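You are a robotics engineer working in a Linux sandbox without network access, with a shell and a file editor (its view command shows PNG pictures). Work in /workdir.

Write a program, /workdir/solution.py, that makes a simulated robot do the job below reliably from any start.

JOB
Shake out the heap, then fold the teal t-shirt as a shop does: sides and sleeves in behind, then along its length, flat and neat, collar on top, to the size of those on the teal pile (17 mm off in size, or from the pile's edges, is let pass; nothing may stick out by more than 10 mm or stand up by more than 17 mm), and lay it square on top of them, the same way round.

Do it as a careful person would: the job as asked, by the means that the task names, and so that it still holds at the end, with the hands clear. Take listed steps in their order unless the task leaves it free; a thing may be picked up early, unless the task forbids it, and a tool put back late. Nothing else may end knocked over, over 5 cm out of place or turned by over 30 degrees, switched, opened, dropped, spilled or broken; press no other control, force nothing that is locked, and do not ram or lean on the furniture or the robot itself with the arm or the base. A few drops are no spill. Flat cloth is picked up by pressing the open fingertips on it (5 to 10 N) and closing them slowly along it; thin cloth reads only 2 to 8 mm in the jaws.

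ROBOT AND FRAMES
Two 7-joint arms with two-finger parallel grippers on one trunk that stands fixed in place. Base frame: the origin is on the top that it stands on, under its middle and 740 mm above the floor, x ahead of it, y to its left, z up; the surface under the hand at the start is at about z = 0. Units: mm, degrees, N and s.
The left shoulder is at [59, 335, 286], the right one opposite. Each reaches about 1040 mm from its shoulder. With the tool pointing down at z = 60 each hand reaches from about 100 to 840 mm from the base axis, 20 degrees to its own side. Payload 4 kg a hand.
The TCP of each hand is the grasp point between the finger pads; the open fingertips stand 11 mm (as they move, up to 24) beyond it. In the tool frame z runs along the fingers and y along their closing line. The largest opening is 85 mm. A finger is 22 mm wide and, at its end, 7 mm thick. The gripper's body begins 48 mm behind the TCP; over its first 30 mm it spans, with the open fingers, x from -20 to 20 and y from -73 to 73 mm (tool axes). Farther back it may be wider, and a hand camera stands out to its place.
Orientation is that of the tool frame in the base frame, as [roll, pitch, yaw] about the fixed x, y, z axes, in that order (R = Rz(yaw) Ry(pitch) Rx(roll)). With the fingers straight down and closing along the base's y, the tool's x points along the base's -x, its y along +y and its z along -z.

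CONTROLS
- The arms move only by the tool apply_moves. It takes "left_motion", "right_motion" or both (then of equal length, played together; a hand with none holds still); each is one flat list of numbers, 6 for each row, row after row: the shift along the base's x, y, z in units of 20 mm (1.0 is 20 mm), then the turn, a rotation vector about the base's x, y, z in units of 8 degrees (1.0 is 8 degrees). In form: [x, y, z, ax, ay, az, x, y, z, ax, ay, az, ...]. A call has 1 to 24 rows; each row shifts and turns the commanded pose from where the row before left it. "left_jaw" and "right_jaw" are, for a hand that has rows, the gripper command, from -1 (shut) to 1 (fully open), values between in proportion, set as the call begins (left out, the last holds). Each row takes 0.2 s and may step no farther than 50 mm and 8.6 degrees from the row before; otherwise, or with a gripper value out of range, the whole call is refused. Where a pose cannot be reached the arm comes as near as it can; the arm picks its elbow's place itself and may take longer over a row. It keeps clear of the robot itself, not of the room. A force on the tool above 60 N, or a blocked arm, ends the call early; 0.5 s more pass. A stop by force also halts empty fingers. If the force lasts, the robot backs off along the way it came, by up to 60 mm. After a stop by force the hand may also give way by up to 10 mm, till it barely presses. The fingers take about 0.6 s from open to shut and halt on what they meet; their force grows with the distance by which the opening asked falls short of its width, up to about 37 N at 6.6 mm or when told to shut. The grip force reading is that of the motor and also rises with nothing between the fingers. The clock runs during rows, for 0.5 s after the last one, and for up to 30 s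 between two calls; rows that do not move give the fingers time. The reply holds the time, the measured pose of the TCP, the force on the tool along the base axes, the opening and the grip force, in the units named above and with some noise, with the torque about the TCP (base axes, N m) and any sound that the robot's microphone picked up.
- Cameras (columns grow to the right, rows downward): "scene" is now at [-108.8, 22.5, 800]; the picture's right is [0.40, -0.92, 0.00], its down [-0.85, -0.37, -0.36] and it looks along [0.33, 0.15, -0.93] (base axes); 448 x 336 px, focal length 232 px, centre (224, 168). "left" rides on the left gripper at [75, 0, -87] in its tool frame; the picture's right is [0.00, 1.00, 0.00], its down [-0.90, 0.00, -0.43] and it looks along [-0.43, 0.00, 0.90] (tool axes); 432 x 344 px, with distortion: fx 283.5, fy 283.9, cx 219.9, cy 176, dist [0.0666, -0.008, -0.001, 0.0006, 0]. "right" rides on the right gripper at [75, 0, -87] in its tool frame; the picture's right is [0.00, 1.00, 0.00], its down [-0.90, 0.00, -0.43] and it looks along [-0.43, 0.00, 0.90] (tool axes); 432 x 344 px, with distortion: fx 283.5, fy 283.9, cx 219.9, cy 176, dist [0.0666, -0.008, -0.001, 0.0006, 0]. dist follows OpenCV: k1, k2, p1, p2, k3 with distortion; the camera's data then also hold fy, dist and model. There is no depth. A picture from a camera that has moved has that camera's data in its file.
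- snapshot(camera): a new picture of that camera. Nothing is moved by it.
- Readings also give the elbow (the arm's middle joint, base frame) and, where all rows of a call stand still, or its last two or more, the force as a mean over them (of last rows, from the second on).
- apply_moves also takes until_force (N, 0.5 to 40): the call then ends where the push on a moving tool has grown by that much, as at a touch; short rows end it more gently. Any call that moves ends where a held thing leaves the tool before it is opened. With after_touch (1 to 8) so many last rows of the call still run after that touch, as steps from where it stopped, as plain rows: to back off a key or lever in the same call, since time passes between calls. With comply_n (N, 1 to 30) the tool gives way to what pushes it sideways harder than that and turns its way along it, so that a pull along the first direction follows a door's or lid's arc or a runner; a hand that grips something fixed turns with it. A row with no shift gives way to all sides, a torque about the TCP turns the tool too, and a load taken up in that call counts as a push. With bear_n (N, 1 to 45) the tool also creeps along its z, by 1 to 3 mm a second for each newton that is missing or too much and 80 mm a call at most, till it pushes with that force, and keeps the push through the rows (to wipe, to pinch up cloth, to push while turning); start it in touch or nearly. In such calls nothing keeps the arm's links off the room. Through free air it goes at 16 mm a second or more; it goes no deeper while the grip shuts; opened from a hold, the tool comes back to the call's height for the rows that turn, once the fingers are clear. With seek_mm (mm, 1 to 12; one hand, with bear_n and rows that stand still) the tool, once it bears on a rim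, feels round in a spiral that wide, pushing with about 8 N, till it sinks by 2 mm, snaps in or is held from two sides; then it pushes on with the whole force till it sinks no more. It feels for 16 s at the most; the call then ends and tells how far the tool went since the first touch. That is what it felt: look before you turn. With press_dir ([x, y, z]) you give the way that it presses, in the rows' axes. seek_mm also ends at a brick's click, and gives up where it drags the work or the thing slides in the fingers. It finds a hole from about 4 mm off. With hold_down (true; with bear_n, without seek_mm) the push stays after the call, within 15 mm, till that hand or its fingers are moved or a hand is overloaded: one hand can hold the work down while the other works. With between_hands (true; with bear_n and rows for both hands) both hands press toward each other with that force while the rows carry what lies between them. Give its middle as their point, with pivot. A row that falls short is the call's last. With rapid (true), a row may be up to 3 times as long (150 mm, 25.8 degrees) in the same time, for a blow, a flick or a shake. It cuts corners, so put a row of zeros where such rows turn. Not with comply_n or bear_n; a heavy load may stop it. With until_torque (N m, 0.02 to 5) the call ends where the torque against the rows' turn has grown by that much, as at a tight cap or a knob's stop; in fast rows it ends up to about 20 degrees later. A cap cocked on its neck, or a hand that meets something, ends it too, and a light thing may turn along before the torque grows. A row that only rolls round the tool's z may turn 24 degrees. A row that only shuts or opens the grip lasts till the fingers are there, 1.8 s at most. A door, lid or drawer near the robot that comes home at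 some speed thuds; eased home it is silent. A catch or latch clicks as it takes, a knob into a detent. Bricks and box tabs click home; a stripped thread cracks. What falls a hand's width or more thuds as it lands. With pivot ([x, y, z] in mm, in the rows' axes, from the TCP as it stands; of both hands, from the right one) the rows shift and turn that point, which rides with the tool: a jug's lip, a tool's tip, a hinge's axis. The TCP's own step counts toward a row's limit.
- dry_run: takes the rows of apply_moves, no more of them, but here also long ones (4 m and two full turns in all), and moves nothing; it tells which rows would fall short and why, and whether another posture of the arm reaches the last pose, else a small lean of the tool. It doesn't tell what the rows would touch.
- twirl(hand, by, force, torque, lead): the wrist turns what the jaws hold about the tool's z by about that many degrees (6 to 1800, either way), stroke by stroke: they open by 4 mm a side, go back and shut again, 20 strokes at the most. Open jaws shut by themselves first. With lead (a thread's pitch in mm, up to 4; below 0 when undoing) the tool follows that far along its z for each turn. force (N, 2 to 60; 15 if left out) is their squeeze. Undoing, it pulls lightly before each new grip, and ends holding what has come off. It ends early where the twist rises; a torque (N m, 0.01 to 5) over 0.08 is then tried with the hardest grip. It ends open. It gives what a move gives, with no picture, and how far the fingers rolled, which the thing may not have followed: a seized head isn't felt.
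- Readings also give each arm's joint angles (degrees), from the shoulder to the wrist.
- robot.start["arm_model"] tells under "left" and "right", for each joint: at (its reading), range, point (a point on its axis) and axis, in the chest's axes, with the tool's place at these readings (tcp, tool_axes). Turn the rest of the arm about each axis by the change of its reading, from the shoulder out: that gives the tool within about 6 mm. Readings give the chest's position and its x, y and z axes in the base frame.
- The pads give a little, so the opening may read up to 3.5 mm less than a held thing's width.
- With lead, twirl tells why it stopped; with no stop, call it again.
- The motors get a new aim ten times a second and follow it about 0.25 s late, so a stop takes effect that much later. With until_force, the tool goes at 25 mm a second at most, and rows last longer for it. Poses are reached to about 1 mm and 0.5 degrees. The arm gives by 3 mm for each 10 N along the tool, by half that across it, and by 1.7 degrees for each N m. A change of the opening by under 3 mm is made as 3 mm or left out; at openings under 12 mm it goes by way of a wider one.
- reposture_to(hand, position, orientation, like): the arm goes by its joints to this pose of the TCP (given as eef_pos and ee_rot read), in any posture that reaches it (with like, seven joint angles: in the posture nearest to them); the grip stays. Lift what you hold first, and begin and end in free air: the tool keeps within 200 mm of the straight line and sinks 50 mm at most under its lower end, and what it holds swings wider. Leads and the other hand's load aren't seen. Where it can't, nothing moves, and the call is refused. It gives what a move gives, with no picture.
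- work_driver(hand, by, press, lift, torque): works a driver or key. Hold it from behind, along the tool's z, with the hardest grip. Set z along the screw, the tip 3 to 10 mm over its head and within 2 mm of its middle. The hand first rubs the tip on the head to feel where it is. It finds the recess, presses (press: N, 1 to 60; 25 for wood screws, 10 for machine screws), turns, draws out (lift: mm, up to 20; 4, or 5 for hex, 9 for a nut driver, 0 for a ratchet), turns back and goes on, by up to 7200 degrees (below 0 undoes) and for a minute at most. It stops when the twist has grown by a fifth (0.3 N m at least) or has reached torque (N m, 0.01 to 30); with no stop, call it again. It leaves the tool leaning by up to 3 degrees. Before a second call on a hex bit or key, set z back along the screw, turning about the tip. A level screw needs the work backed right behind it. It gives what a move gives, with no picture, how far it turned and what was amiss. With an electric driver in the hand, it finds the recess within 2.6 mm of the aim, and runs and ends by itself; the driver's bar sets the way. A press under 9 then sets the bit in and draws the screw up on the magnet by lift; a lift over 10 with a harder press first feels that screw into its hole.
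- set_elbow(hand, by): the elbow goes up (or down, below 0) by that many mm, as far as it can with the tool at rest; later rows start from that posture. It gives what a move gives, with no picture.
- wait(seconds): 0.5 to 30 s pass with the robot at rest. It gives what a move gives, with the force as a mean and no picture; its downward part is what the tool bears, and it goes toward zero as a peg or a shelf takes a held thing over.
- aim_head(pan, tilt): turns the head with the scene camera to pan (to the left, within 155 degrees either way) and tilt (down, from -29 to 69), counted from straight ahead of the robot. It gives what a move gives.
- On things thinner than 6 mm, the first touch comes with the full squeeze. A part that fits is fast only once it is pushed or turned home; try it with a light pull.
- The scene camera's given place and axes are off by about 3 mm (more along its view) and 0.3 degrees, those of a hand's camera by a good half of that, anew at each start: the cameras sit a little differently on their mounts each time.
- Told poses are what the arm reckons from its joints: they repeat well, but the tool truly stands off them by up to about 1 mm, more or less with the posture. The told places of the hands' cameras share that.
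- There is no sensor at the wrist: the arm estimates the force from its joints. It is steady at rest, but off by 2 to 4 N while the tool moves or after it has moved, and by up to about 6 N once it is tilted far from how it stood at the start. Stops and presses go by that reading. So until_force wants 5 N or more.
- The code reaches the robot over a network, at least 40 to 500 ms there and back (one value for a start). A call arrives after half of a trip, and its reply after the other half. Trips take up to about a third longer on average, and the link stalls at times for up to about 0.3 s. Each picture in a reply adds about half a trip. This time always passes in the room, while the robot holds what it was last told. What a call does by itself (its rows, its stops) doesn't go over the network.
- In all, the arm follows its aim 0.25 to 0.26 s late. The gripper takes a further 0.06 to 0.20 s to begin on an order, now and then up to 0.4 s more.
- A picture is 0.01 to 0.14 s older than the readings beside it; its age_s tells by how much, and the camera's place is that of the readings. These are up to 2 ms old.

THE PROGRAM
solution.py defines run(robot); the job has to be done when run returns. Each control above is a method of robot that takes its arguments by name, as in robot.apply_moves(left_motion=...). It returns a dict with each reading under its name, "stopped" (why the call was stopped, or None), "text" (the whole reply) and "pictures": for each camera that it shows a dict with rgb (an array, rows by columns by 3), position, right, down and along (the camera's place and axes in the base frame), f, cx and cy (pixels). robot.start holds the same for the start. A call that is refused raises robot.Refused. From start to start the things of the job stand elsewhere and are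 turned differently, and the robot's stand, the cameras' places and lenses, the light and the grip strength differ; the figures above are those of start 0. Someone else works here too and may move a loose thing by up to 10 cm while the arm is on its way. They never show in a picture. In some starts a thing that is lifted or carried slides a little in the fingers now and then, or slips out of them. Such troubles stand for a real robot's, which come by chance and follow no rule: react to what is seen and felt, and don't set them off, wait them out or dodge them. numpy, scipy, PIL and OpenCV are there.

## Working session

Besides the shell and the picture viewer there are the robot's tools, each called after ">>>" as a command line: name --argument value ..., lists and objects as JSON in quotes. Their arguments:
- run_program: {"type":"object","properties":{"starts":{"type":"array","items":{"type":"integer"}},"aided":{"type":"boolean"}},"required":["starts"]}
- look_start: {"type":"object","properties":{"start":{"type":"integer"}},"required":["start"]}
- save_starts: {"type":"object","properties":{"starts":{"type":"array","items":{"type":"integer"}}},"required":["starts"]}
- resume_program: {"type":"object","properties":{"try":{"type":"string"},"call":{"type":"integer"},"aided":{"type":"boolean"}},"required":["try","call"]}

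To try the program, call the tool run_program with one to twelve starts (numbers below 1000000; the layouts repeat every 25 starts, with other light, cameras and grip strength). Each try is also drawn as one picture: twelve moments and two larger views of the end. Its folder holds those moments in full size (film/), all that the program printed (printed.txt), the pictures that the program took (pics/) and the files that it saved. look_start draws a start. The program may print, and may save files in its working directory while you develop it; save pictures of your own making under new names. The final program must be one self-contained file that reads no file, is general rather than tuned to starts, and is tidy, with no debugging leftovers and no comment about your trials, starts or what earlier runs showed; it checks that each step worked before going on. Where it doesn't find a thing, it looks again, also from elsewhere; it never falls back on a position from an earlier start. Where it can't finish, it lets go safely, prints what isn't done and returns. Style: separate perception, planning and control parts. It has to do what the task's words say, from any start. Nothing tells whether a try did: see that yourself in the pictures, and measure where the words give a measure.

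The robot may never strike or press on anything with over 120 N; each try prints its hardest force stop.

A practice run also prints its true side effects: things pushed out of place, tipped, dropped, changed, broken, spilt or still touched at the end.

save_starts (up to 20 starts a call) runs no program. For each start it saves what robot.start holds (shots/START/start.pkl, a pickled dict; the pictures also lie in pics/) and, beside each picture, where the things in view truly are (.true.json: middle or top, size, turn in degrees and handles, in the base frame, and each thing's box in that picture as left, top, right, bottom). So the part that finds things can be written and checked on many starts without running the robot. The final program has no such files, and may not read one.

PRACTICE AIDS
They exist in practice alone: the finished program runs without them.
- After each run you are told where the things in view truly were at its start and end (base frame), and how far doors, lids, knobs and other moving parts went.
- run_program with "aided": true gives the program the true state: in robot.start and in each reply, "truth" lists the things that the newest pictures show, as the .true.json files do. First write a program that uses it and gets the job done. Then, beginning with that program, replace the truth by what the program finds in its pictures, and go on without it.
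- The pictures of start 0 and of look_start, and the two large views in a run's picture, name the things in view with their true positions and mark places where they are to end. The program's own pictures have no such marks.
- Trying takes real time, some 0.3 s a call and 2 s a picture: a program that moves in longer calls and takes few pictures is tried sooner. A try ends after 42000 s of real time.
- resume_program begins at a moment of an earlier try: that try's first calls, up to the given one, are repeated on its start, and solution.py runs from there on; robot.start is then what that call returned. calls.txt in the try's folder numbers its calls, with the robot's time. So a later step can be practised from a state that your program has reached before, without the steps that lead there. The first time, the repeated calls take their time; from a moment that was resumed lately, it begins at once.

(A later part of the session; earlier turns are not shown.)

View /tmp/m.png

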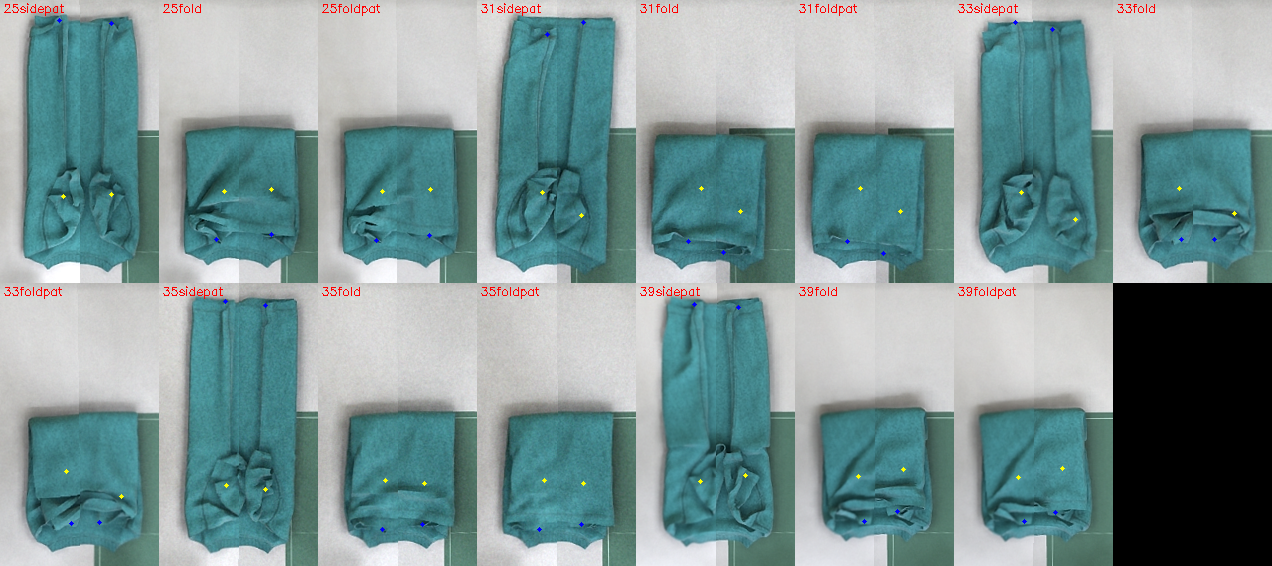

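```bash
cd /workdir; wc -l dev/src/*.py; cat dev/src/a_head.py dev/src/b_see.py
```

```text
   91 dev/src/a_head.py
  449 dev/src/b_see.py
  298 dev/src/c_plan.py
  178 dev/src/d_control.py
  339 dev/src/e_job.py
 1355 total
"""Shake out a heaped t-shirt, fold it as a shop does and lay it on the pile.

Lengths are in mm and angles in degrees, in the robot's base frame.
"""
import itertools
from contextlib import suppress
from dataclasses import dataclass, replace

import cv2
import numpy as np
from scipy import ndimage
from scipy.spatial.transform import Rotation

HANDS = ("left", "right")
SIDE = {"left": 1, "right": -1}
OTHER = {"left": "right", "right": "left"}
SHOULDER = {"left": np.array([60.0, 330.0, 286.0]), "right": np.array([60.0, -330.0, 286.0])}
WRIST_TO_TCP = 310.0
CAMERA_ON_TOOL = np.array([75.0, 0.0, -87.0])
CAMERA_TILT = 25.5
CLEAR_VIEW = 9.5
WIDE_OPEN = 85.0
HEAP_OPENING = 46.0


class Setback(Exception):
    """A step did not give what it should."""


class Missed(Setback):
    """A pinch did not take. Nothing was lifted, so the step can be begun again."""


def unit(v):
    v = np.asarray(v, float)
    return v / max(np.linalg.norm(v), 1e-9)


def heading(angle):
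    return np.array([np.cos(np.radians(angle)), np.sin(np.radians(angle))])


def bearing(v):
    return float(np.degrees(np.arctan2(v[1], v[0])))


def left_of(v):
    return np.array([-v[1], v[0]])


def wrap(angle):
    return (angle + 180.0) % 360.0 - 180.0


def distance(a, b):
    return float(np.linalg.norm(np.asarray(a, float) - b))


# A pose is [x, y, z, yaw, lean_x, lean_y]. The yaw is counted on through full
# turns, and the lean is the way in which the fingers point off the vertical.
FINGERS_DOWN = Rotation.from_euler("xyz", [180, 0, 180], degrees=True)


def pose(xy, z, yaw, lean=(0.0, 0.0)):
    return np.array([xy[0], xy[1], z, yaw, lean[0], lean[1]], float)


def leaning(lean):
    lean = np.asarray(lean, float)
    return Rotation.from_rotvec(np.stack([lean[..., 1], -lean[..., 0], 0 * lean[..., 0]], axis=-1), degrees=True)


def rotation_of(p):
    return leaning(p[..., 4:]) * Rotation.from_rotvec(p[..., 3:4] * [0.0, 0.0, 1.0], degrees=True) * FINGERS_DOWN


def shifted(p, xy=(0.0, 0.0), z=0.0):
    return p + np.array([xy[0], xy[1], z, 0.0, 0.0, 0.0])


def along_fingers(p, by):
    return p[..., :3] + by * leaning(p[..., 4:]).apply([0.0, 0.0, -1.0])


def wrist_of(p):
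    return along_fingers(p, -WRIST_TO_TCP)


def side_of(hand, up):
    """1 if this hand is to the left of a shirt whose collar points `up`, else -1."""
    return SIDE[hand] * int(np.sign(up[0]))


# --------------------------------------------------------------------------
# Perception
# --------------------------------------------------------------------------

CELL = 2.0
MAP_ORIGIN = np.array([-60.0, -720.0])
MAP_SHAPE = (390, 770)
MAP_XY = MAP_ORIGIN + CELL * np.stack(np.indices(MAP_SHAPE), axis=-1)
TEAL_ON_TABLE = 0.22
TEAL_ON_GREEN = 0.34


def disc(radius):
    size = 2 * int(round(radius / CELL)) + 1
    return cv2.getStructuringElement(cv2.MORPH_ELLIPSE, (size, size))


def grown(mask, by):
    operation = cv2.dilate if by > 0 else cv2.erode
    return operation(mask.astype(np.uint8), disc(abs(by))) > 0


def cells(xy):
    index = np.round((np.asarray(xy) - MAP_ORIGIN) / CELL).astype(int)
    return tuple(np.clip(index[..., k], 0, MAP_SHAPE[k] - 1) for k in (0, 1))


def area_of(mask):
    return float(mask.sum()) * CELL ** 2


def polygon_mask(corners):
    mask = np.zeros(MAP_SHAPE, np.uint8)
    cv2.fillPoly(mask, [np.round((np.asarray(corners) - MAP_ORIGIN) / CELL).astype(np.int32)[:, ::-1]], 1)
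    return mask > 0


def mirrored(mask, through, across):
    return mask[cells(MAP_XY - 2 * ((MAP_XY - through) @ across)[..., None] * across)]


def largest_part(mask):
    labels, count = ndimage.label(mask)
    if count == 0:
        return mask
    return labels == 1 + np.argmax(np.bincount(labels.ravel())[1:])


def tip_length(opening):
    """How far the fingertips stand beyond the TCP."""
    link = 57.0
    return 24.0 - 0.93 * (link - np.sqrt(link ** 2 - (opening / 2.0 - 5.0) ** 2))


class View:
    """One picture, white-balanced on the table, with the robot masked out."""

    def __init__(self, picture, camera, state):
        self.place = np.array(picture["position"], float)
        self.axes = np.array([picture["right"], picture["down"], picture["along"]], float)
        self.lens = np.array([[picture["f"], 0, picture["cx"] - 0.5],
                              [0, picture.get("fy", picture["f"]), picture["cy"] - 0.5], [0, 0, 1]])
        self.distortion = np.array(picture.get("dist", np.zeros(5)), float)
        self.camera = camera
        raw = np.asarray(picture["rgb"], np.float32)
        self.hidden = self.robot_mask(raw.shape[:2], state)
        self.rgb = raw / self.white(raw)
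        red, green, blue = np.moveaxis(cv2.GaussianBlur(self.rgb, (0, 0), 0.7), -1, 0)
        green = green + 0.02
        self.teal = (blue - red) / green
        self.red, self.blue, self.bright = red / green, blue / green, green
        self.cloth = self.with_print(self.teal_pixels())

    def teal_pixels(self):
        """Next to the green mat the colour has to be clearer than next to the grey table."""
        smooth = cv2.blur(self.teal, (5, 5))
        green = (smooth > 0.08) & (smooth < 0.27) & (cv2.blur(self.blue, (5, 5)) < 0.935) & (self.bright > 0.2)
        green = ndimage.binary_dilation(ndimage.binary_opening(green, np.ones((7, 7))), iterations=6)
        teal = (self.teal > np.where(green, TEAL_ON_GREEN, TEAL_ON_TABLE)) & ~self.hidden
        return teal & ndimage.binary_dilation(ndimage.binary_opening(smooth > TEAL_ON_GREEN), iterations=4)

    def with_print(self, teal):
        """Adds to the teal the patches of print that lie in it or on its edge."""
        printed = (self.bright > 0.2) & ((self.red > 1.3) | (self.blue < 0.6) | (self.red > 1.15) & (self.blue > 0.95))
        patches, count = ndimage.label(ndimage.binary_dilation(printed & ~self.hidden, iterations=3))
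        cloth = teal.copy()
        for label, box in enumerate(ndimage.find_objects(patches), 1):
            box = tuple(slice(max(side.start - 3, 0), side.stop + 3) for side in box)
            patch = patches[box] == label
            rim = ndimage.binary_dilation(patch, iterations=2) & ~patch & ~self.hidden[box]
            if rim.any() and teal[box][rim].mean() > 0.45:
                cloth[box] |= ndimage.binary_erosion(patch, iterations=2)
        cloth = cv2.morphologyEx(cloth.astype(np.uint8), cv2.MORPH_CLOSE, np.ones((3, 3), np.uint8))
        return ndimage.binary_fill_holes(cloth)

    def white(self, raw):
        pixels = cv2.blur(raw, (5, 5))[~self.hidden][::5] + 1.0
        red, blue = pixels[:, 0] / pixels[:, 1], pixels[:, 2] / pixels[:, 1]
        grey = pixels[(abs(red - 1.04) < 0.1) & (abs(blue - 0.95) < 0.11) & (pixels[:, 1] > 60)]
        if len(grey) < 200:
            return np.array([1.04, 1.0, 0.95], np.float32) * 1.5 * np.median(pixels[:, 1])
        blue = grey[:, 2] / grey[:, 1]
        grey = grey[blue > np.percentile(blue, 75) - 0.05]
        return np.median(grey[grey[:, 1] >= np.median(grey[:, 1])], axis=0)

    def project(self, points):
        x, y, depth = np.moveaxis((np.asarray(points, float) - self.place) @ self.axes.T, -1, 0)
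        ahead = depth > 5.0
        x, y = x / np.maximum(depth, 5.0), y / np.maximum(depth, 5.0)
        k1, k2, p1, p2, k3 = self.distortion
        r2 = np.minimum(x * x + y * y, 3.0)
        scale = 1 + r2 * (k1 + r2 * (k2 + r2 * k3))
        u = x * scale + 2 * p1 * x * y + p2 * (r2 + 2 * x * x)
        v = y * scale + 2 * p2 * x * y + p1 * (r2 + 2 * y * y)
        pixels = np.stack([u, v], axis=-1) * self.lens.diagonal()[:2] + self.lens[:2, 2]
        return np.where(ahead[..., None], np.clip(pixels, -3000, 3000), -3000.0)

    def rays(self, pixels):
        flat = cv2.undistortPoints(np.array(pixels, float).reshape(-1, 1, 2), self.lens, self.distortion)[:, 0]
        return np.c_[flat, np.ones(len(flat))] @ self.axes

    def at_height(self, pixels, z):
        rays = self.rays(pixels)
        return self.place[:2] + rays[:, :2] * (z - self.place[2]) / rays[:, 2:]

    def robot_mask(self, shape, state):
        mask = np.zeros(shape, np.uint8)
        links = [([0, 0, 0], [0, 0, 10], 52), ([0, 0, 0], [-10, 0, 330], 46), ([-10, 0, 330], [-100, 0, 650], 28)]
        for hand in HANDS:
            tcp = np.array(state[hand + "_eef_pos"], float)
            turn = Rotation.from_euler("xyz", state[hand + "_ee_rot"], degrees=True)
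            wrist, elbow = tcp + turn.apply([0, 0, -WRIST_TO_TCP]), state[hand + "_elbow"]
            links += [(SHOULDER[hand] * [1, 1, 0], SHOULDER[hand], 50), (SHOULDER[hand], elbow, 62)]
            if hand != self.camera:
                links += [(elbow, wrist, 58), (wrist, tcp + turn.apply([0, 0, -50]), 90)]
                continue
            opening = state[hand + "_grip_width"]
            inner, tip = opening / 2.0 - 2.0, tip_length(opening) + 2.0
            outline = [(13, inner, tip), (13, inner + 12, tip), (20, inner + 26, tip - 38),
                       (13, inner, tip - 42), (21, inner + 36, -48), (21, inner - 8, -48)]
            for side in (-1, 1):
                corners = [(sign * x, side * y, z) for x, y, z in outline for sign in (-1, 1)]
                pixels = self.project(tcp + turn.apply(corners)).astype(np.int32)
                cv2.fillConvexPoly(mask, cv2.convexHull(pixels), 1)
        for start, end, radius in links:
            balls = np.linspace(start, end, 16)
            depths = (balls - self.place) @ self.axes[2]
            for pixel, depth in zip(self.project(balls), depths):
                if depth > radius:
                    cv2.circle(mask, (int(pixel[0]), int(pixel[1])), int(self.lens[0, 0] * radius / depth), 1, -1)
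        return mask > 0

    def on_plane(self, z, *layers):
        """Maps layers of the picture onto a level plane; the first result tells what is seen."""
        pixels = self.project(np.dstack([MAP_XY, np.full(MAP_SHAPE, z)])).astype(np.float32)
        maps = [cv2.remap(layer.astype(np.float32), pixels, None, cv2.INTER_LINEAR)
                for layer in (~self.hidden,) + layers]
        return [maps[0] > 0.99] + maps[1:]

    def print_drops(self):
        """The middles of the print's yellow, pink and orange drops: one triple for each print."""
        on_cloth = self.cloth & (self.bright > 0.3)
        colours = [(self.red > 0.95) & (self.red < 1.35) & (self.blue < 0.55),
                   (self.red > 1.15) & (self.blue > 0.95), (self.red > 1.45) & (self.blue < 0.8)]
        cut_off = ndimage.binary_dilation(self.hidden, iterations=3, border_value=1)
        found = []
        for colour in colours:
            count, labels, stats, middles = cv2.connectedComponentsWithStats((colour & on_cloth).astype(np.uint8))
            found.append([middles[i] for i in range(1, count)
                          if stats[i, cv2.CC_STAT_AREA] >= 25 and not cut_off[labels == i].any()])
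        return [np.array(three) for three in itertools.product(*found)
                if distance((three[0] + three[2]) / 2, three[1]) < 0.15 * distance(three[0], three[2]) < 20]


def teal_footprint(views, z=2.0):
    """What is teal on the table in every view that sees it, and what is seen at all."""
    seen_any, teal_all = np.zeros(MAP_SHAPE, bool), np.ones(MAP_SHAPE, bool)
    for view in views:
        seen, teal = view.on_plane(z, view.cloth)
        seen_any |= seen
        teal_all &= (teal > 0.45) | ~seen
    return seen_any & teal_all, seen_any


def teal_from_above(views, z):
    """What is teal at this height, each place taken from the view that is most nearly over it."""
    best, teal = np.full(MAP_SHAPE, np.inf), np.zeros(MAP_SHAPE, bool)
    for view in views:
        seen, level = view.on_plane(z, view.cloth)
        off = np.linalg.norm(MAP_XY - view.place[:2], axis=-1) / (view.place[2] - z)
        better = seen & (off < best)
        best[better], teal[better] = off[better], level[better] > 0.45
    return teal, np.isfinite(best)


def clutter(views):
    """Where things of a warm colour lie, which the table, the mat and the shirts have not."""
    votes, looks = np.zeros(MAP_SHAPE), np.zeros(MAP_SHAPE)
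    for view in views:
        warm = (view.blue < 0.62) & (view.red > 0.95) & ~view.cloth
        seen, share = view.on_plane(15.0, warm)
        votes += seen * share
        looks += seen
    return grown(grown((votes > 0.5 * looks) & (looks > 0), -6), 6)


def wall_distance(views):
    """Where the table ends ahead of the robot."""
    found = []
    for view in views:
        seen, blue = view.on_plane(0.0, view.blue)
        wall = seen & (blue < 0.88) & (blue > 0.62) & (abs(MAP_XY[..., 1]) < 400)
        step = ndimage.correlate1d(np.where(wall, 1.0, -1.0 * (seen & (blue > 0.88))), [-1] * 12 + [1] * 12, axis=0)
        step[MAP_XY[..., 0] < 520] = 0
        found += list(MAP_XY[step.argmax(axis=0), 0, 0][step.max(axis=0) >= 20])
    return float(np.median(found)) if len(found) > 30 else None


def outline_of(mask):
    """The outline of a part of the map, anticlockwise, with a point every CELL mm."""
    smooth = cv2.GaussianBlur(mask.astype(np.float32), (0, 0), 0.8) > 0.5
    contours, _ = cv2.findContours(smooth.astype(np.uint8), cv2.RETR_EXTERNAL, cv2.CHAIN_APPROX_NONE)
    points = MAP_ORIGIN + CELL * max(contours, key=len)[:, 0, ::-1]
    if cv2.contourArea(points.astype(np.float32), True) < 0:
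        points = points[::-1]
    points = ndimage.gaussian_filter1d(np.vstack([points]), 1.0, axis=0, mode="wrap")
    closed = np.vstack([points, points[:1]])
    along = np.r_[0, np.cumsum(np.linalg.norm(np.diff(closed, axis=0), axis=1))]
    even = np.arange(0, along[-1], CELL)
    return np.c_[np.interp(even, along, closed[:, 0]), np.interp(even, along, closed[:, 1])]


@dataclass
class Corner:
    index: int
    xy: np.ndarray
    inward: np.ndarray
    angle: float


def corners_of(outline, arm=24.0, bluntest=130.0):
    n = int(arm / CELL)
    back, ahead = np.roll(outline, n, axis=0) - outline, np.roll(outline, -n, axis=0) - outline
    angle = np.degrees(np.arctan2(back[:, 1], back[:, 0]) - np.arctan2(ahead[:, 1], ahead[:, 0])) % 360.0
    sharpest = angle == ndimage.minimum_filter1d(angle, 2 * n + 1, mode="wrap")
    return [Corner(i, outline[i], unit(unit(back[i]) + unit(ahead[i])), angle[i])
            for i in np.flatnonzero(sharpest & (angle < bluntest))]


@dataclass
class Oblong:
    """A folded shirt: `up` points to its collar."""
    middle: np.ndarray
    up: np.ndarray
    width: float
    length: float
    top: float

    def point(self, along, across):
        return self.middle + along * self.up + across * left_of(self.up)

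    def local(self, xy):
        return (xy - self.middle) @ np.c_[self.up, left_of(self.up)]

    def mask(self, margin=0.0):
        a, b = self.length / 2 + margin, self.width / 2 + margin
        return polygon_mask([self.point(a, b), self.point(-a, b), self.point(-a, -b), self.point(a, -b)])


def crossing(views, pixels):
    """The point nearest to the rays through these pixels."""
    matrix, vector = np.zeros((3, 3)), np.zeros(3)
    for view, pixel in zip(views, pixels):
        ray = unit(view.rays([pixel])[0])
        across = np.eye(3) - np.outer(ray, ray)
        matrix += across
        vector += across @ view.place
    return np.linalg.solve(matrix, vector)


def raised_print(views):
    """The drops of the print that lies highest, from all views of it; None if there are too few."""
    sights = [(view, drops) for view in views for drops in view.print_drops()]

    def meeting(some):
        return np.array([crossing([view for view, _ in some], [drops[k] for _, drops in some]) for k in range(3)])

    def agreeing(points, some):
        return [(view, drops) for view, drops in some if abs(view.project(points) - drops).max() < 5]

    pairs = [pair for pair in itertools.combinations(sights, 2)
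             if distance(pair[0][0].place[:2], pair[1][0].place[:2]) > 80 and len(agreeing(meeting(pair), pair)) == 2]
    if not pairs:
        return None
    return meeting(agreeing(max(map(meeting, pairs), key=lambda points: points[:, 2].mean()), sights))


def print_near(view, xy, z):
    """The drops of the print nearest to this place, if it lies at this height; None if none is near."""
    found = [np.c_[view.at_height(drops, z), np.full(3, z)] for drops in view.print_drops()]
    found = [drops for drops in found if distance(drops[1, :2], xy) < 150]
    return min(found, key=lambda drops: distance(drops[1, :2], xy), default=None)


def collar_way(drops):
    return -left_of(unit(drops[0, :2] - drops[2, :2]))


def reach_in(mask, start, direction):
    """How far the mask goes on from the start in this direction."""
    steps = np.arange(0.0, 520.0)
    return steps[np.argmin(np.r_[mask[cells(start + steps[:-1, None] * direction)], False])]


def fit_oblong(mask, inside, up, top):
    """Fits the oblong with straight sides and a straight foot that holds the point `inside`."""
    for _ in range(3):
        left = left_of(up)
        foot = np.median([reach_in(mask, inside + s * left, -up) for s in np.arange(-60.0, 61.0, 6.0)])
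        head = np.percentile([reach_in(mask, inside + s * left, up) for s in np.arange(-70.0, 71.0, 4.0)], 90)
        stations = np.arange(20.0 - foot, max(head - 40.0, 100.0 - foot), 5.0)
        sides = [np.array([reach_in(mask, inside + s * up, sign * left) for s in stations]) for sign in (1, -1)]
        slopes = [sign * np.median((side[12:] - side[:-12]) / 60.0) for sign, side in zip((1, -1), sides)]
        on_left, on_right = np.median(sides[0]), np.median(sides[1])
        inside = inside + up * (head - foot) / 2 + left * (on_left - on_right) / 2
        up = unit(up + np.mean(slopes) * left)
    return Oblong(inside, up, on_left + on_right, head + foot, top)


def folded_in(shirt, up):
    return fit_oblong(shirt, MAP_XY[shirt].mean(axis=0), up, 20.0)


def pile_in(view, drops):
    """The top shirt of the pile, from a view straight down on it and its print's drops.

    The print lies on the shirt's middle line, so teal that has no mirror image
    across that line belongs to something else.
    """
    top, middle, up = float(drops[:, 2].mean()), drops[1, :2], collar_way(drops)
    mask, _ = teal_from_above([view], top - 4.0)
    return fit_oblong(mask & grown(mirrored(mask, middle, left_of(up)), 8), middle, up, top)


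def sticking_out(mask, shape):
    """How far the mask reaches beyond the oblong."""
    beyond = abs(shape.local(outline_of(mask))) - [shape.length / 2, shape.width / 2]
    return float(beyond.max())


def overhang(view, pile):
    """How far the shirt on the pile reaches beyond it."""
    teal, _ = teal_from_above([view], pile.top + 20.0)
    return sticking_out(largest_part(teal & pile.mask(60.0)), pile)


def has_moved(shirt, views):
    """Whether much of what was teal is now seen to be bare."""
    teal, seen = teal_footprint(views)
    bare = grown(shirt, -10) & seen & ~teal
    return area_of(grown(bare, -4)) > 1200.0


@dataclass
class Room:
    wall: float
    clutter: np.ndarray
    pile: Oblong


def loose_teal(teal, room):
    """The shirt: the largest teal part that is not the pile."""
    return largest_part(grown(grown(teal & ~room.pile.mask(20.0), -5), 5) & teal)


def beside_pile(view, pile):
    """Takes the pile, with all that it hides, out of what the view sees."""
    box = [np.r_[pile.point(a * (pile.length / 2 + 12), b * (pile.width / 2 + 14)), z]
           for a in (-1, 1) for b in (-1, 1) for z in (0.0, pile.top)]
    covered = np.zeros(view.hidden.shape, np.uint8)
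    cv2.fillConvexPoly(covered, cv2.convexHull(view.project(box).astype(np.int32)), 1)
    view.hidden = view.hidden | (covered > 0)
    return view


@dataclass
class Spread:
    """A shirt that lies flat: s counts from the hem to the collar, t to the left of its middle line."""
    hem: np.ndarray
    up: np.ndarray
    length: float
    half: float
    outline: np.ndarray

    def point(self, s, t):
        return self.hem + s * self.up + t * left_of(self.up)

    def local(self, xy):
        return (xy - self.hem) @ np.c_[self.up, left_of(self.up)]

    def edge(self, side, first, last):
        """The points (s, t) of the outline's left (1) or right (-1) side, every 5 mm."""
        points = self.local(self.outline)
        stations = np.arange(first, last, 5.0)
        near = abs(points[:, 0] - stations[:, None]) < 2.5
        if not near.any(axis=1).all() or len(stations) < 2:
            raise Setback("the shirt does not lie spread")
        return np.c_[stations, side * np.where(near, side * points[:, 1], -np.inf).max(axis=1)]

    def edge_line(self, side, first, last):
        """That side's distance from the middle line, as a straight line in s."""
        s, t = self.edge(side, first, last).T
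        return np.poly1d(np.polyfit(s, side * t, 1))

    def followed(self, shirt, side):
        """The same shirt as it lies now, going by a side that was left alone."""
        now = replace(self, outline=outline_of(shirt))
        moved = side * (now.edge_line(side, 60, 220) - self.edge_line(side, 60, 220))
        return replace(now, hem=now.point(0, moved[0]), up=unit(now.up + moved[1] * left_of(now.up)))


def spread_in(shirt, up):
    """Fits the middle line to the straight sides next to the hem; `up` is the rough way to the collar."""
    outline = outline_of(shirt)
    flat = Spread(outline.mean(axis=0), np.asarray(up, float), 0.0, 0.0, outline)
    for _ in range(3):
        s, t = flat.local(outline).T
        hem = np.median(s[(abs(t) < 60) & (s < s.min() + 60)])
        left, right = flat.edge(1, hem + 40, hem + 220), flat.edge(-1, hem + 40, hem + 220)
        middle = (left[:, 1] + right[:, 1]) / 2
        slope = np.median(middle[18:] - middle[:-18]) / 90.0
        origin = flat.point(hem, np.median(middle - slope * (left[:, 0] - hem)))
        flat = Spread(origin, unit(flat.up + slope * left_of(flat.up)), s.max() - hem,
                      float(np.median(left[:, 1] - right[:, 1])) / 2, outline)
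    return flat


def flat_in(shirt):
    """The shirt if it lies flat with its hem to the wall: even, whole and of a shirt's build. Else None."""
    try:
        flat = spread_in(shirt, (-1.0, 0.0))
    except Setback:
        return None
    even = area_of(shirt & mirrored(shirt, flat.hem, left_of(flat.up))) > 0.945 * area_of(shirt)
    whole = 0.96 < area_of(shirt) / (2 * flat.half * flat.length) < 1.06
    build = 1.29 < flat.length / (2 * flat.half) < 1.45
    return flat if even and whole and build and abs(wrap(bearing(flat.up) - 180.0)) < 15.0 else None
```

```bash
cd /workdir; cat dev/src/c_plan.py dev/src/d_control.py
```

```text
# --------------------------------------------------------------------------
# Planning
# --------------------------------------------------------------------------

UPPER_ARM, FOREARM = 420.8, 314.4
LONGEST_REACH = 945.0
BITE = 16.0
LEANS = np.array([v for v in itertools.product(np.arange(-63.0, 64.0, 3.0), repeat=2) if np.hypot(*v) <= 63])
TRUNK_RADIUS, BASE_RADIUS = 66.0, 61.0
BALL_RADII = np.array([11, 11, 20, 20, 30, 46, 48, 50, 54, 58, 54, 54, 58, 62, 60, 60], float)
HAND_BALLS = 10


def azimuth(hand, xy):
    way = np.asarray(xy)[..., :2] - SHOULDER[hand][:2]
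    return np.degrees(np.arctan2(way[..., 1], way[..., 0]))


def in_roll_range(hand, xy, yaw):
    """The same yaw, counted so that it lies within the range of the wrist's roll."""
    out = azimuth(hand, xy)
    return out + SIDE[hand] * ((SIDE[hand] * (yaw - out)) % 360.0)


def roll_room(hand, poses):
    """How far the yaw is from the ends of the wrist's roll."""
    return 180.0 - abs(SIDE[hand] * (poses[..., 3] - azimuth(hand, wrist_of(poses))) - 180.0)


def elbow_for(hand, wrist):
    """The elbow's highest place."""
    span = wrist - SHOULDER[hand]
    far = np.linalg.norm(span, axis=-1, keepdims=True)
    out = span / far
    along = (UPPER_ARM ** 2 - FOREARM ** 2 + far ** 2) / (2 * far)
    up = ([0.0, 0.0, 1.0] - out * out[..., 2:]) / np.sqrt(np.maximum(1 - out[..., 2:] ** 2, 1e-6))
    return SHOULDER[hand] + along * out + np.sqrt(np.maximum(UPPER_ARM ** 2 - along ** 2, 100.0)) * up


def upright_joints(hand, p):
    """The joint angles for a pose, with the elbow at its highest."""
    mirror = np.diag([1.0, SIDE[hand], 1.0])
    wrist = wrist_of(p)
    elbow = elbow_for(hand, wrist)
    turn = SIDE[hand] * azimuth(hand, wrist)
    out = np.r_[heading(azimuth(hand, wrist)), 0.0]
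    upper, fore = [np.degrees(np.arctan2(link @ out, link[2])) for link in (elbow - SHOULDER[hand], wrist - elbow)]
    forearm = Rotation.from_euler("ZY", [turn, fore], degrees=True)
    twist, bend, roll = (forearm.inv() * Rotation.from_matrix(mirror @ rotation_of(p).as_matrix() @ mirror)).as_euler("ZYZ", degrees=True)
    return np.array([-turn, upper, 0.0, fore - upper, twist, bend, wrap(roll + 180.0)])


def balls_of(hand, poses, opening):
    """The middles of the balls that stand for hand and arm in each of the poses."""
    tip, knuckle = opening / 2.0, opening / 2.0 + 22.0
    on_tool = np.array([[0, tip, 12], [0, -tip, 12], [0, knuckle, -45], [0, -knuckle, -45], [78, 0, -98],
                        [0, 0, -100], [0, 0, -150], [0, 0, -200], [0, 0, -255], [0, 0, -WRIST_TO_TCP]])
    on_hand = poses[:, None, :3] + np.einsum("nij,kj->nki", rotation_of(poses).as_matrix(), on_tool)
    wrist = on_hand[:, -1]
    elbow = elbow_for(hand, wrist)
    on_arm = [wrist + share * (elbow - wrist) for share in (0.25, 0.5, 0.75, 1.0)]
    on_arm += [elbow + share * (SHOULDER[hand] - elbow) for share in (0.25, 0.5)]
    return np.concatenate([on_hand, np.stack(on_arm, axis=1)], axis=1)


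def strain(hand, poses, balls, room):
    """For each pose: by how much it is out of easy reach, or too near the wall, the posts or the pile."""
    wrist, elbow = balls[:, HAND_BALLS - 1], balls[:, HAND_BALLS + 3]
    span = wrist - SHOULDER[hand]
    far = np.linalg.norm(span, axis=1)
    bend = np.degrees(np.arccos(np.clip(((wrist - elbow) * (poses[:, :3] - wrist)).sum(axis=1) / FOREARM / WRIST_TO_TCP, -1, 1)))
    faults = [255.0 - far, far - 714.0, bend - 108.0, 150.0 - np.hypot(span[:, 0], span[:, 1]), -60.0 - span[:, 0],
              16.0 - roll_room(hand, poses)]
    centres, radii = balls[:, :HAND_BALLS], BALL_RADII[:HAND_BALLS]
    posts = [(np.zeros(2), TRUNK_RADIUS), (SHOULDER[hand][:2], BASE_RADIUS), (SHOULDER[OTHER[hand]][:2], BASE_RADIUS + 13.0)]
    gaps = [np.linalg.norm(centres[..., :2] - middle, axis=-1) - radius for middle, radius in posts]
    if room:
        pile = room.pile
        local = abs(pile.local(centres[..., :2]))
        beyond = np.dstack([local - [pile.length / 2 + 8, pile.width / 2 + 10], centres[..., 2] - pile.top + 12])
        gaps += [room.wall - 6.0 - centres[..., 0], np.linalg.norm(np.maximum(beyond, 0.0), axis=-1)]
    faults.append(3.0 - np.min(np.array(gaps) - radii, axis=(0, 2)))
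    return np.maximum(faults, 0.0).sum(axis=0)


def choose(choices, opening, room):
    """Takes for each hand, out of (poses, costs), the cheapest that fit together; also gives their strain."""
    ranked = {}
    for hand, (poses, costs) in choices.items():
        balls = balls_of(hand, poses, opening)
        strains = strain(hand, poses, balls, room)
        order = np.argsort(costs + 100.0 * strains)[:240]
        ranked[hand] = (poses[order], costs[order], strains[order], balls[order].astype(np.float32))
    if len(ranked) == 1:
        return {hand: poses[0] for hand, (poses, *_) in ranked.items()}, ranked[hand][2][0]
    left, right = ranked["left"], ranked["right"]
    best = (np.inf, 0, 0, 0.0)
    for i, balls in enumerate(left[3]):
        if left[1][i] + 100.0 * left[2][i] + right[1].min() >= best[0]:
            break
        apart = np.linalg.norm(balls[:, None] - right[3][:, None], axis=-1) - BALL_RADII[:, None] - BALL_RADII
        strains = left[2][i] + right[2] + np.maximum(22.0 - apart.min(axis=(1, 2)), 0.0)
        costs = left[1][i] + right[1] + 100.0 * strains
        best = min(best, (costs.min(), i, int(costs.argmin()), strains[costs.argmin()]))
    return {"left": left[0][best[1]], "right": right[0][best[2]]}, best[3]


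def reaching(wanted, room, opening=0.0):
    """The poses at the wanted places, with as little change of lean and yaw as the arms need."""
    choices = {}
    for hand, p in wanted.items():
        poses = np.tile(p, (len(LEANS) + 1, 1))
        poses[1:, 4:] = LEANS
        out = azimuth(hand, wrist_of(poses))
        poses[:, 3] = out + SIDE[hand] * np.clip(SIDE[hand] * (p[3] - out), 24.0, 336.0)
        change = np.linalg.norm(poses[:, 4:] - p[4:], axis=1)
        choices[hand] = (poses, change + 0.02 * change ** 2 + 0.5 * abs(poses[:, 3] - p[3]))
    return choose(choices, opening, room)[0]


def ways_through(wanted, room, opening=0.0):
    """`reaching` for every step of the wanted ways."""
    steps = [reaching(dict(zip(wanted, poses)), room, opening) for poses in zip(*wanted.values())]
    return {hand: [step[hand] for step in steps] for hand in wanted}


def camera_poses(places, height, room, towards=None, yaws=None):
    """Poses with each hand's camera over its place and what it looks towards clear of the fingers."""
    choices = {}
    for hand, xy in places.items():
        aside = np.zeros(2) if towards is None else np.degrees(np.arctan(np.subtract(towards, xy) / height))
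        wanted = yaws[hand] if yaws else azimuth(hand, xy) + 180.0
        turns = np.arange(-180.0, 180.0, 10.0)
        poses = np.array([pose(xy, height, in_roll_range(hand, xy, wanted + turn),
                               heading(wanted + turn) * (CLEAR_VIEW - CAMERA_TILT) + aside) for turn in turns])
        poses[:, :3] -= rotation_of(poses).apply(CAMERA_ON_TOOL)
        choices[hand] = (poses, abs(turns) + 3.0 * np.maximum(50.0 - roll_room(hand, poses), 0.0))
    return reaching(choose(choices, WIDE_OPEN, room)[0], room, WIDE_OPEN)


def rest_pose(hand):
    return pose((340.0, SIDE[hand] * 520.0), 380.0, SIDE[hand] * 200.0)


@dataclass
class Pinch:
    """Where to pinch, along which line to close, and how much that line matters."""
    xy: np.ndarray
    closing: np.ndarray
    weight: float = 1.0
    z: float = 0.0
    yaw: float = None
    lean: tuple = (0.0, 0.0)


def pinch_poses(pinches, opening, room):
    """The poses in which the open fingertips just touch down for these pinches, and their strain."""
    choices = {}
    for hand, pinch in pinches.items():
        turn, tilt = [grid.ravel() for grid in np.meshgrid(np.arange(0.0, 360.0, 10.0), np.arange(-45.0, 46.0, 3.0))]
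        yaw = in_roll_range(hand, pinch.xy, turn + bearing(pinch.closing) + 90.0)
        ahead, tip, angle = heading(yaw).T, tip_length(opening), np.radians(tilt)
        back = tip * np.sin(angle) - 11.0 * np.cos(angle) * np.tanh(tilt / 10.0)
        poses = np.c_[pinch.xy - back[:, None] * ahead, pinch.z + tip * np.cos(angle) + 11.0 * abs(np.sin(angle)),
                      yaw, tilt[:, None] * ahead]
        off = np.linalg.norm(poses[:, 4:] - pinch.lean, axis=1)
        costs = off + 0.02 * off ** 2 + pinch.weight * abs(wrap(2 * turn)) / 2
        costs += 0.5 * np.maximum(45.0 - roll_room(hand, poses), 0.0)
        costs += 0.02 * abs(yaw - SIDE[hand] * 180.0) if pinch.yaw is None else 0.3 * abs(yaw - pinch.yaw)
        choices[hand] = (poses, costs)
    return choose(choices, opening, room)


def work_line(room):
    """The y along which the shirt can be spread, hem to the wall, clear of everything else."""
    taken = MAP_XY[room.clutter | room.pile.mask(10.0)]
    taken = taken[(taken[:, 0] > 90) & (taken[:, 0] < room.wall - 50)]
    half = np.where(taken[:, 0] < 320, 225.0, 180.0)
    lines = np.arange(-240.0, 241.0, 5.0)
    overlap = np.array([np.max(half - abs(taken[:, 1] - y)) for y in lines])
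    return float(lines[np.argmin(3.0 * np.maximum(overlap, 0.0) + abs(lines))])


def farthest_grips(shirt, room):
    """Two pinches just inside the outline that lie as far apart as the hands can have them."""
    inner = outline_of(largest_part(grown(shirt, -22)))[::3]
    middle = inner.mean(axis=0)
    free = (np.linalg.norm(inner, axis=1) > 108) & ~room.pile.mask(32.0)[cells(inner)]
    fit = {hand: free & (np.linalg.norm(inner - SHOULDER[hand][:2], axis=1) > 95) for hand in HANDS}
    apart = inner[:, None] - inner[None]
    score = np.linalg.norm(apart, axis=-1)
    score *= np.outer(fit["left"], fit["right"]) * (apart[..., 1] > 0.2 * score)
    while score.max() > 90:
        chosen = dict(zip(HANDS, np.unravel_index(np.argmax(score), score.shape)))
        pinches = {hand: Pinch(inner[i], inner[i] - middle, 0.15) for hand, i in chosen.items()}
        poses, strained = pinch_poses(pinches, HEAP_OPENING, room)
        if strained < 1.0:
            return poses
        near = {hand: np.linalg.norm(inner - inner[i], axis=1) < (10.0 if hand == "left" else 30.0) for hand, i in chosen.items()}
        score *= ~np.outer(near["left"], near["right"])
    raise Setback("there is no place where both hands can take the shirt")


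def far_corners(shirt):
    """The outline's far left and far right corners."""
    outline = outline_of(shirt)
    return {hand: outline[np.argmax(outline @ [1.0, 0.6 * SIDE[hand]])] for hand in HANDS}


@dataclass
class Turnover:
    """One hand's part in a fold: it pinches a flap and takes it over an arch till its fingertips are at `tips`."""
    pinch: Pinch
    tips: np.ndarray
    height: float
    lean: np.ndarray

    def way_from(self, start):
        end = self.tips - leaning(self.lean).apply([0.0, 0.0, -tip_length(0.0)])
        way = []
        for angle in np.linspace(0.0, np.pi, 7)[1:]:
            share = (1 - np.cos(angle)) / 2
            place = start[:3] + share * (end - start[:3]) + [0.0, 0.0, self.height * np.sin(angle)]
            way.append(pose(place, place[2], start[3], (1 - share) * start[4:] + share * self.lean))
        return way


def side_fold(flat, hand, crease):
    """The flaps' pinches, the places that they go to and the heights on the way, for the side next to this hand.

    That hand takes the sleeve and the other the hem; `crease` tells for each s how far from the middle it is to run.
    """
    side = side_of(hand, flat.up)
    sleeve = flat.edge(side, flat.length - 150, flat.length - 50) * [1, side]
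    body = np.median(flat.edge(side, 10.0, 40.0)[:, 1] * side)
    spots = {hand: sleeve[sleeve[:, 1] > sleeve[:, 1].max() - 8].mean(axis=0) - [0.0, 18.0],
             OTHER[hand]: (20.0, min(flat.half - 18.0, body - 8.0))}
    outward = side * left_of(flat.up)
    return {h: Turnover(Pinch(flat.point(s, side * t), outward), np.r_[flat.point(s, side * (2 * crease(s) + 36.0 - t)), 20.0],
                        0.8 * (t - crease(s) - 10.0), 50.0 * outward) for h, (s, t) in spots.items()}


def length_fold(strip, length):
    """The same for the fold that brings the hem to the shoulders and leaves this length."""
    first = 14.0
    last = 2 * (strip.length - length - 26.0) - first
    asides = {hand: 60.0 * side_of(hand, strip.up) for hand in HANDS}
    return {hand: Turnover(Pinch(strip.point(first, t), strip.up, yaw=SIDE[hand] * 270.0), np.r_[strip.point(last, t), 24.0],
                           0.4 * (last - first), -12.0 * strip.up) for hand, t in asides.items()}


def foot_pinches(folded, shirt, inset):
    """Two pinches through all layers, this far in from the fold at the folded shirt's foot."""
    pinches = {}
    for hand, yaw, lean in (("left", 270.0, (0.0, 0.0)), ("right", -90.0, (0.0, 15.0))):
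        aside = side_of(hand, folded.up) * (folded.width / 2 - 24.0)
        foot = np.median([reach_in(shirt, folded.point(0.0, aside + t), -folded.up) for t in (-8.0, 0.0, 8.0)])
        pinches[hand] = Pinch(folded.point(inset - foot, aside), folded.up, 3.0, yaw=yaw, lean=lean)
    return pinches


def laying_ways(pile, length, bites, room):
    """The ways that draw a folded shirt, hanging by its foot, over the pile's collar edge and lay it down.

    `bites` tells for each hand where on the pile the cloth in its jaws is to come to lie.
    """
    hang = length - 37.0
    low = hang - 25.0
    steps = [(hang + 55.0, hang + 30.0), (hang + 55.0, low), (low, low)]
    steps += [(share * low, 20.0 + share * (low - 20.0)) for share in (0.66, 0.33, 0.0)]
    yaws = {"left": bearing(pile.up) + 270.0, "right": bearing(pile.up) - 90.0}
    wanted = {hand: [] for hand in HANDS}
    for ahead, above in steps:
        aside = 0.0
        while distance(pile.point(*bites["right"] + [ahead, aside]), SHOULDER["right"][:2]) > LONGEST_REACH and aside > -120.0:
            aside -= 5.0
        for hand in HANDS:
            wanted[hand].append(pose(pile.point(*bites[hand] + [ahead, aside]), pile.top + 32.0 + above, yaws[hand]))
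    return {hand: [shifted(p, p[:2] - along_fingers(p, BITE)[:2]) for p in way]
            for hand, way in ways_through(wanted, room).items()}


def swing(starts, ends, stride=110.0):
    """The wanted ways between two pairs of poses that keep the left hand well out from its shoulder.

    Close over the shoulder the arm would turn by its elbow, which then stands in the way of the other.
    """
    count = int(np.ceil(distance(starts["left"][:2], ends["left"][:2]) / stride))
    ways = {hand: [] for hand in HANDS}
    for share in np.arange(0.5, count) / count:
        poses = {hand: starts[hand] + share * (ends[hand] - starts[hand]) for hand in HANDS}
        ahead, aside = poses["left"][:2] - SHOULDER["left"][:2]
        out = max(np.sqrt(max(400.0 ** 2 - aside ** 2, 0.0)) - ahead, 0.0)
        for hand in HANDS:
            ways[hand].append(shifted(poses[hand], (out, 0.0)))
    return ways


# --------------------------------------------------------------------------
# Control
# --------------------------------------------------------------------------

OUT_OF_REACH = "out of reach"
SLIPPED = "left the tool"


class Arms:
    """Moves the hands through poses and keeps track of what was commanded."""

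    def __init__(self, robot):
        self.robot = robot
        self.state = robot.start
        self.aim = {}
        self.jaws = {}
        for hand in HANDS:
            self.adopt_measured(hand)

    def position(self, hand):
        return np.array(self.state[hand + "_eef_pos"], float)

    def force(self, hand):
        return np.array(self.state[hand + "_force"], float)

    def width(self, hand):
        return float(self.state[hand + "_grip_width"])

    def holds(self, hand):
        return self.jaws.get(hand) == 0.0 and self.width(hand) > 0.5

    def check_hold(self, hands):
        if not all(self.holds(hand) for hand in hands):
            raise Setback("the shirt has slipped out of a hand")

    def adopt_measured(self, hand):
        turn = Rotation.from_euler("xyz", self.state[hand + "_ee_rot"], degrees=True)
        fingers = turn.apply([0.0, 0.0, 1.0])
        lean = unit(fingers[:2]) * np.degrees(np.arccos(np.clip(-fingers[2], -1, 1)))
        yaw = (leaning(lean).inv() * turn * FINGERS_DOWN.inv()).as_rotvec(degrees=True)[2]
        place = self.position(hand)
        roll = self.state[hand + "_joint angles"][6]
        near = azimuth(hand, place) + SIDE[hand] * (180.0 - roll)
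        self.aim[hand] = pose(place, place[2], near + wrap(yaw - near), lean)

    def call(self, control, **arguments):
        reply = getattr(self.robot, control)(**arguments)
        if "left_eef_pos" in reply:
            self.state = reply
        return reply

    def sample(self, ways, step, turn):
        """Cuts the ways of both hands into rows that are played together."""
        ways = {hand: np.vstack([self.aim[hand], way]) for hand, way in ways.items()}
        counts = 1
        for way in ways.values():
            d = np.diff(way, axis=0)
            need = np.maximum(np.linalg.norm(d[:, :3], axis=1) / step,
                              (np.abs(d[:, 3]) + np.hypot(d[:, 4], d[:, 5])) / turn)
            counts = np.maximum(counts, np.ceil(need - 1e-6).astype(int))
        return {hand: [way[0]] + [a + (b - a) * (i + 1) / n
                                  for a, b, n in zip(way, way[1:], counts) for i in range(n)]
                for hand, way in ways.items()}

    @staticmethod
    def rows(poses):
        flat = []
        for a, b in zip(poses, poses[1:]):
            turn = (rotation_of(b) * rotation_of(a).inv()).as_rotvec(degrees=True)
            flat += [float(v) for v in np.r_[(b - a)[:3] / 20.0, turn / 8.0]]
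        return flat

    def move(self, ways, step=45.0, rapid=False, jaws=None, **options):
        """Plays the ways; returns None, or why they were not completed."""
        if rapid:
            options["rapid"] = True
        samples = self.sample(ways, step, 24.0 if rapid else 8.0)
        for hand, opening in (jaws or {}).items():
            options[hand + "_jaw"] = float(np.clip(2.0 * opening / WIDE_OPEN - 1.0, -1, 1))
            self.jaws[hand] = opening
        count = len(next(iter(samples.values()))) - 1
        for first in range(0, count, 24):
            part = {hand: poses[first:first + 25] for hand, poses in samples.items()}
            reply = self.call("apply_moves", **{h + "_motion": self.rows(p) for h, p in part.items()}, **options)
            self.aim.update({hand: poses[-1].copy() for hand, poses in part.items()})
            trouble = reply["stopped"] or (OUT_OF_REACH if OUT_OF_REACH in reply["text"] else None)
            if trouble or "bear_n" in options:
                for hand in ways:
                    self.adopt_measured(hand)
            if trouble:
                return trouble
        return None

    def go(self, ways, holding=True, **options):
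        """Like move, for ways that have to be completed; a pose on the way that is out of reach is passed over."""
        ways = {hand: np.atleast_2d(way) for hand, way in ways.items()}
        while True:
            trouble = self.move(ways, **options)
            if not trouble:
                return
            off = np.max([np.linalg.norm(way[:, :3] - self.position(hand), axis=1) for hand, way in ways.items()], axis=0)
            passable = trouble == OUT_OF_REACH or (SLIPPED in trouble and not holding)
            if passable and off[-1] < 6.0:
                return
            if not passable or off.argmin() == len(off) - 1:
                raise Setback(trouble)
            ways = {hand: way[off.argmin() + 1:] for hand, way in ways.items()}

    def straighten(self, hand):
        """Brings the elbow back to its highest place if it has wandered; for free air only."""
        p = self.aim[hand]
        joints = upright_joints(hand, p)
        if abs(joints - self.state[hand + "_joint angles"])[:3].max() > 14.0:
            try:
                self.call("reposture_to", hand=hand, position=p[:3].tolist(), like=joints.tolist(),
                          orientation=rotation_of(p).as_euler("xyz", degrees=True).tolist())
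            except self.robot.Refused:
                return
            self.adopt_measured(hand)

    def travel(self, poses, opening=None):
        """Takes empty hands through free air; if they are held up, by way of their resting places."""
        jaws = None if opening is None else {hand: opening for hand in poses}
        if self.move(poses, step=110.0, rapid=True, jaws=jaws):
            for hand in HANDS:
                self.rest(hand)
            for hand, p in poses.items():
                self.move({hand: shifted(p, z=max(250.0 - p[2], 0.0))}, step=110.0, rapid=True)
                self.straighten(hand)
                self.go({hand: p})

    def rest(self, hand):
        here = self.aim[hand]
        if distance(here[:3], rest_pose(hand)[:3]) < 5.0:
            return
        self.move({hand: [shifted(here, z=max(220.0 - here[2], 0.0)), rest_pose(hand)]}, step=110.0, rapid=True)
        self.straighten(hand)

    def set_jaws(self, hands, opening, rise=0.6, rows=4):
        self.go({hand: [shifted(self.aim[hand], z=rise * (i + 1) / rows) for i in range(rows)] for hand in hands},
                jaws={hand: opening for hand in hands})

    def view(self, camera):
        picture = self.call("snapshot", camera=camera)["pictures"][camera]
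        return View(picture, camera, self.state)

    def look_from(self, poses):
        self.travel(poses, WIDE_OPEN)
        views = [self.view(hand) for hand in poses]
        for hand in poses:
            self.straighten(hand)
        return views

    def press(self, poses, force=9.0):
        """Lowers the fingertips on to the cloth till they push with about this force."""
        self.go({hand: [shifted(p, z=40.0), shifted(p, z=9.0)] for hand, p in poses.items()}, holding=False)
        for _ in range(3):
            ways = {}
            for hand, p in poses.items():
                felt, height = self.force(hand)[2], self.aim[hand][2] - p[2]
                step = -8.5 if felt < 4.0 and height > 5.0 else (felt - force) * 0.3
                if abs(step) > 1.0 and height + step > -3.5:
                    ways[hand] = shifted(self.aim[hand], z=step)
            if not ways:
                break
            self.go(ways, holding=False)

    def feel(self, hand, p, depth, force=7.0):
        """Lowers the fingertips from this pose till they push with this force; tells how far they went."""
        self.go({hand: p}, holding=False)
        free = self.force(hand)[2]
        for down in np.arange(4.0, depth, 4.0):
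            self.go({hand: shifted(p, z=-down)}, holding=False)
            if self.force(hand)[2] - free > force:
                return down
        return depth
```

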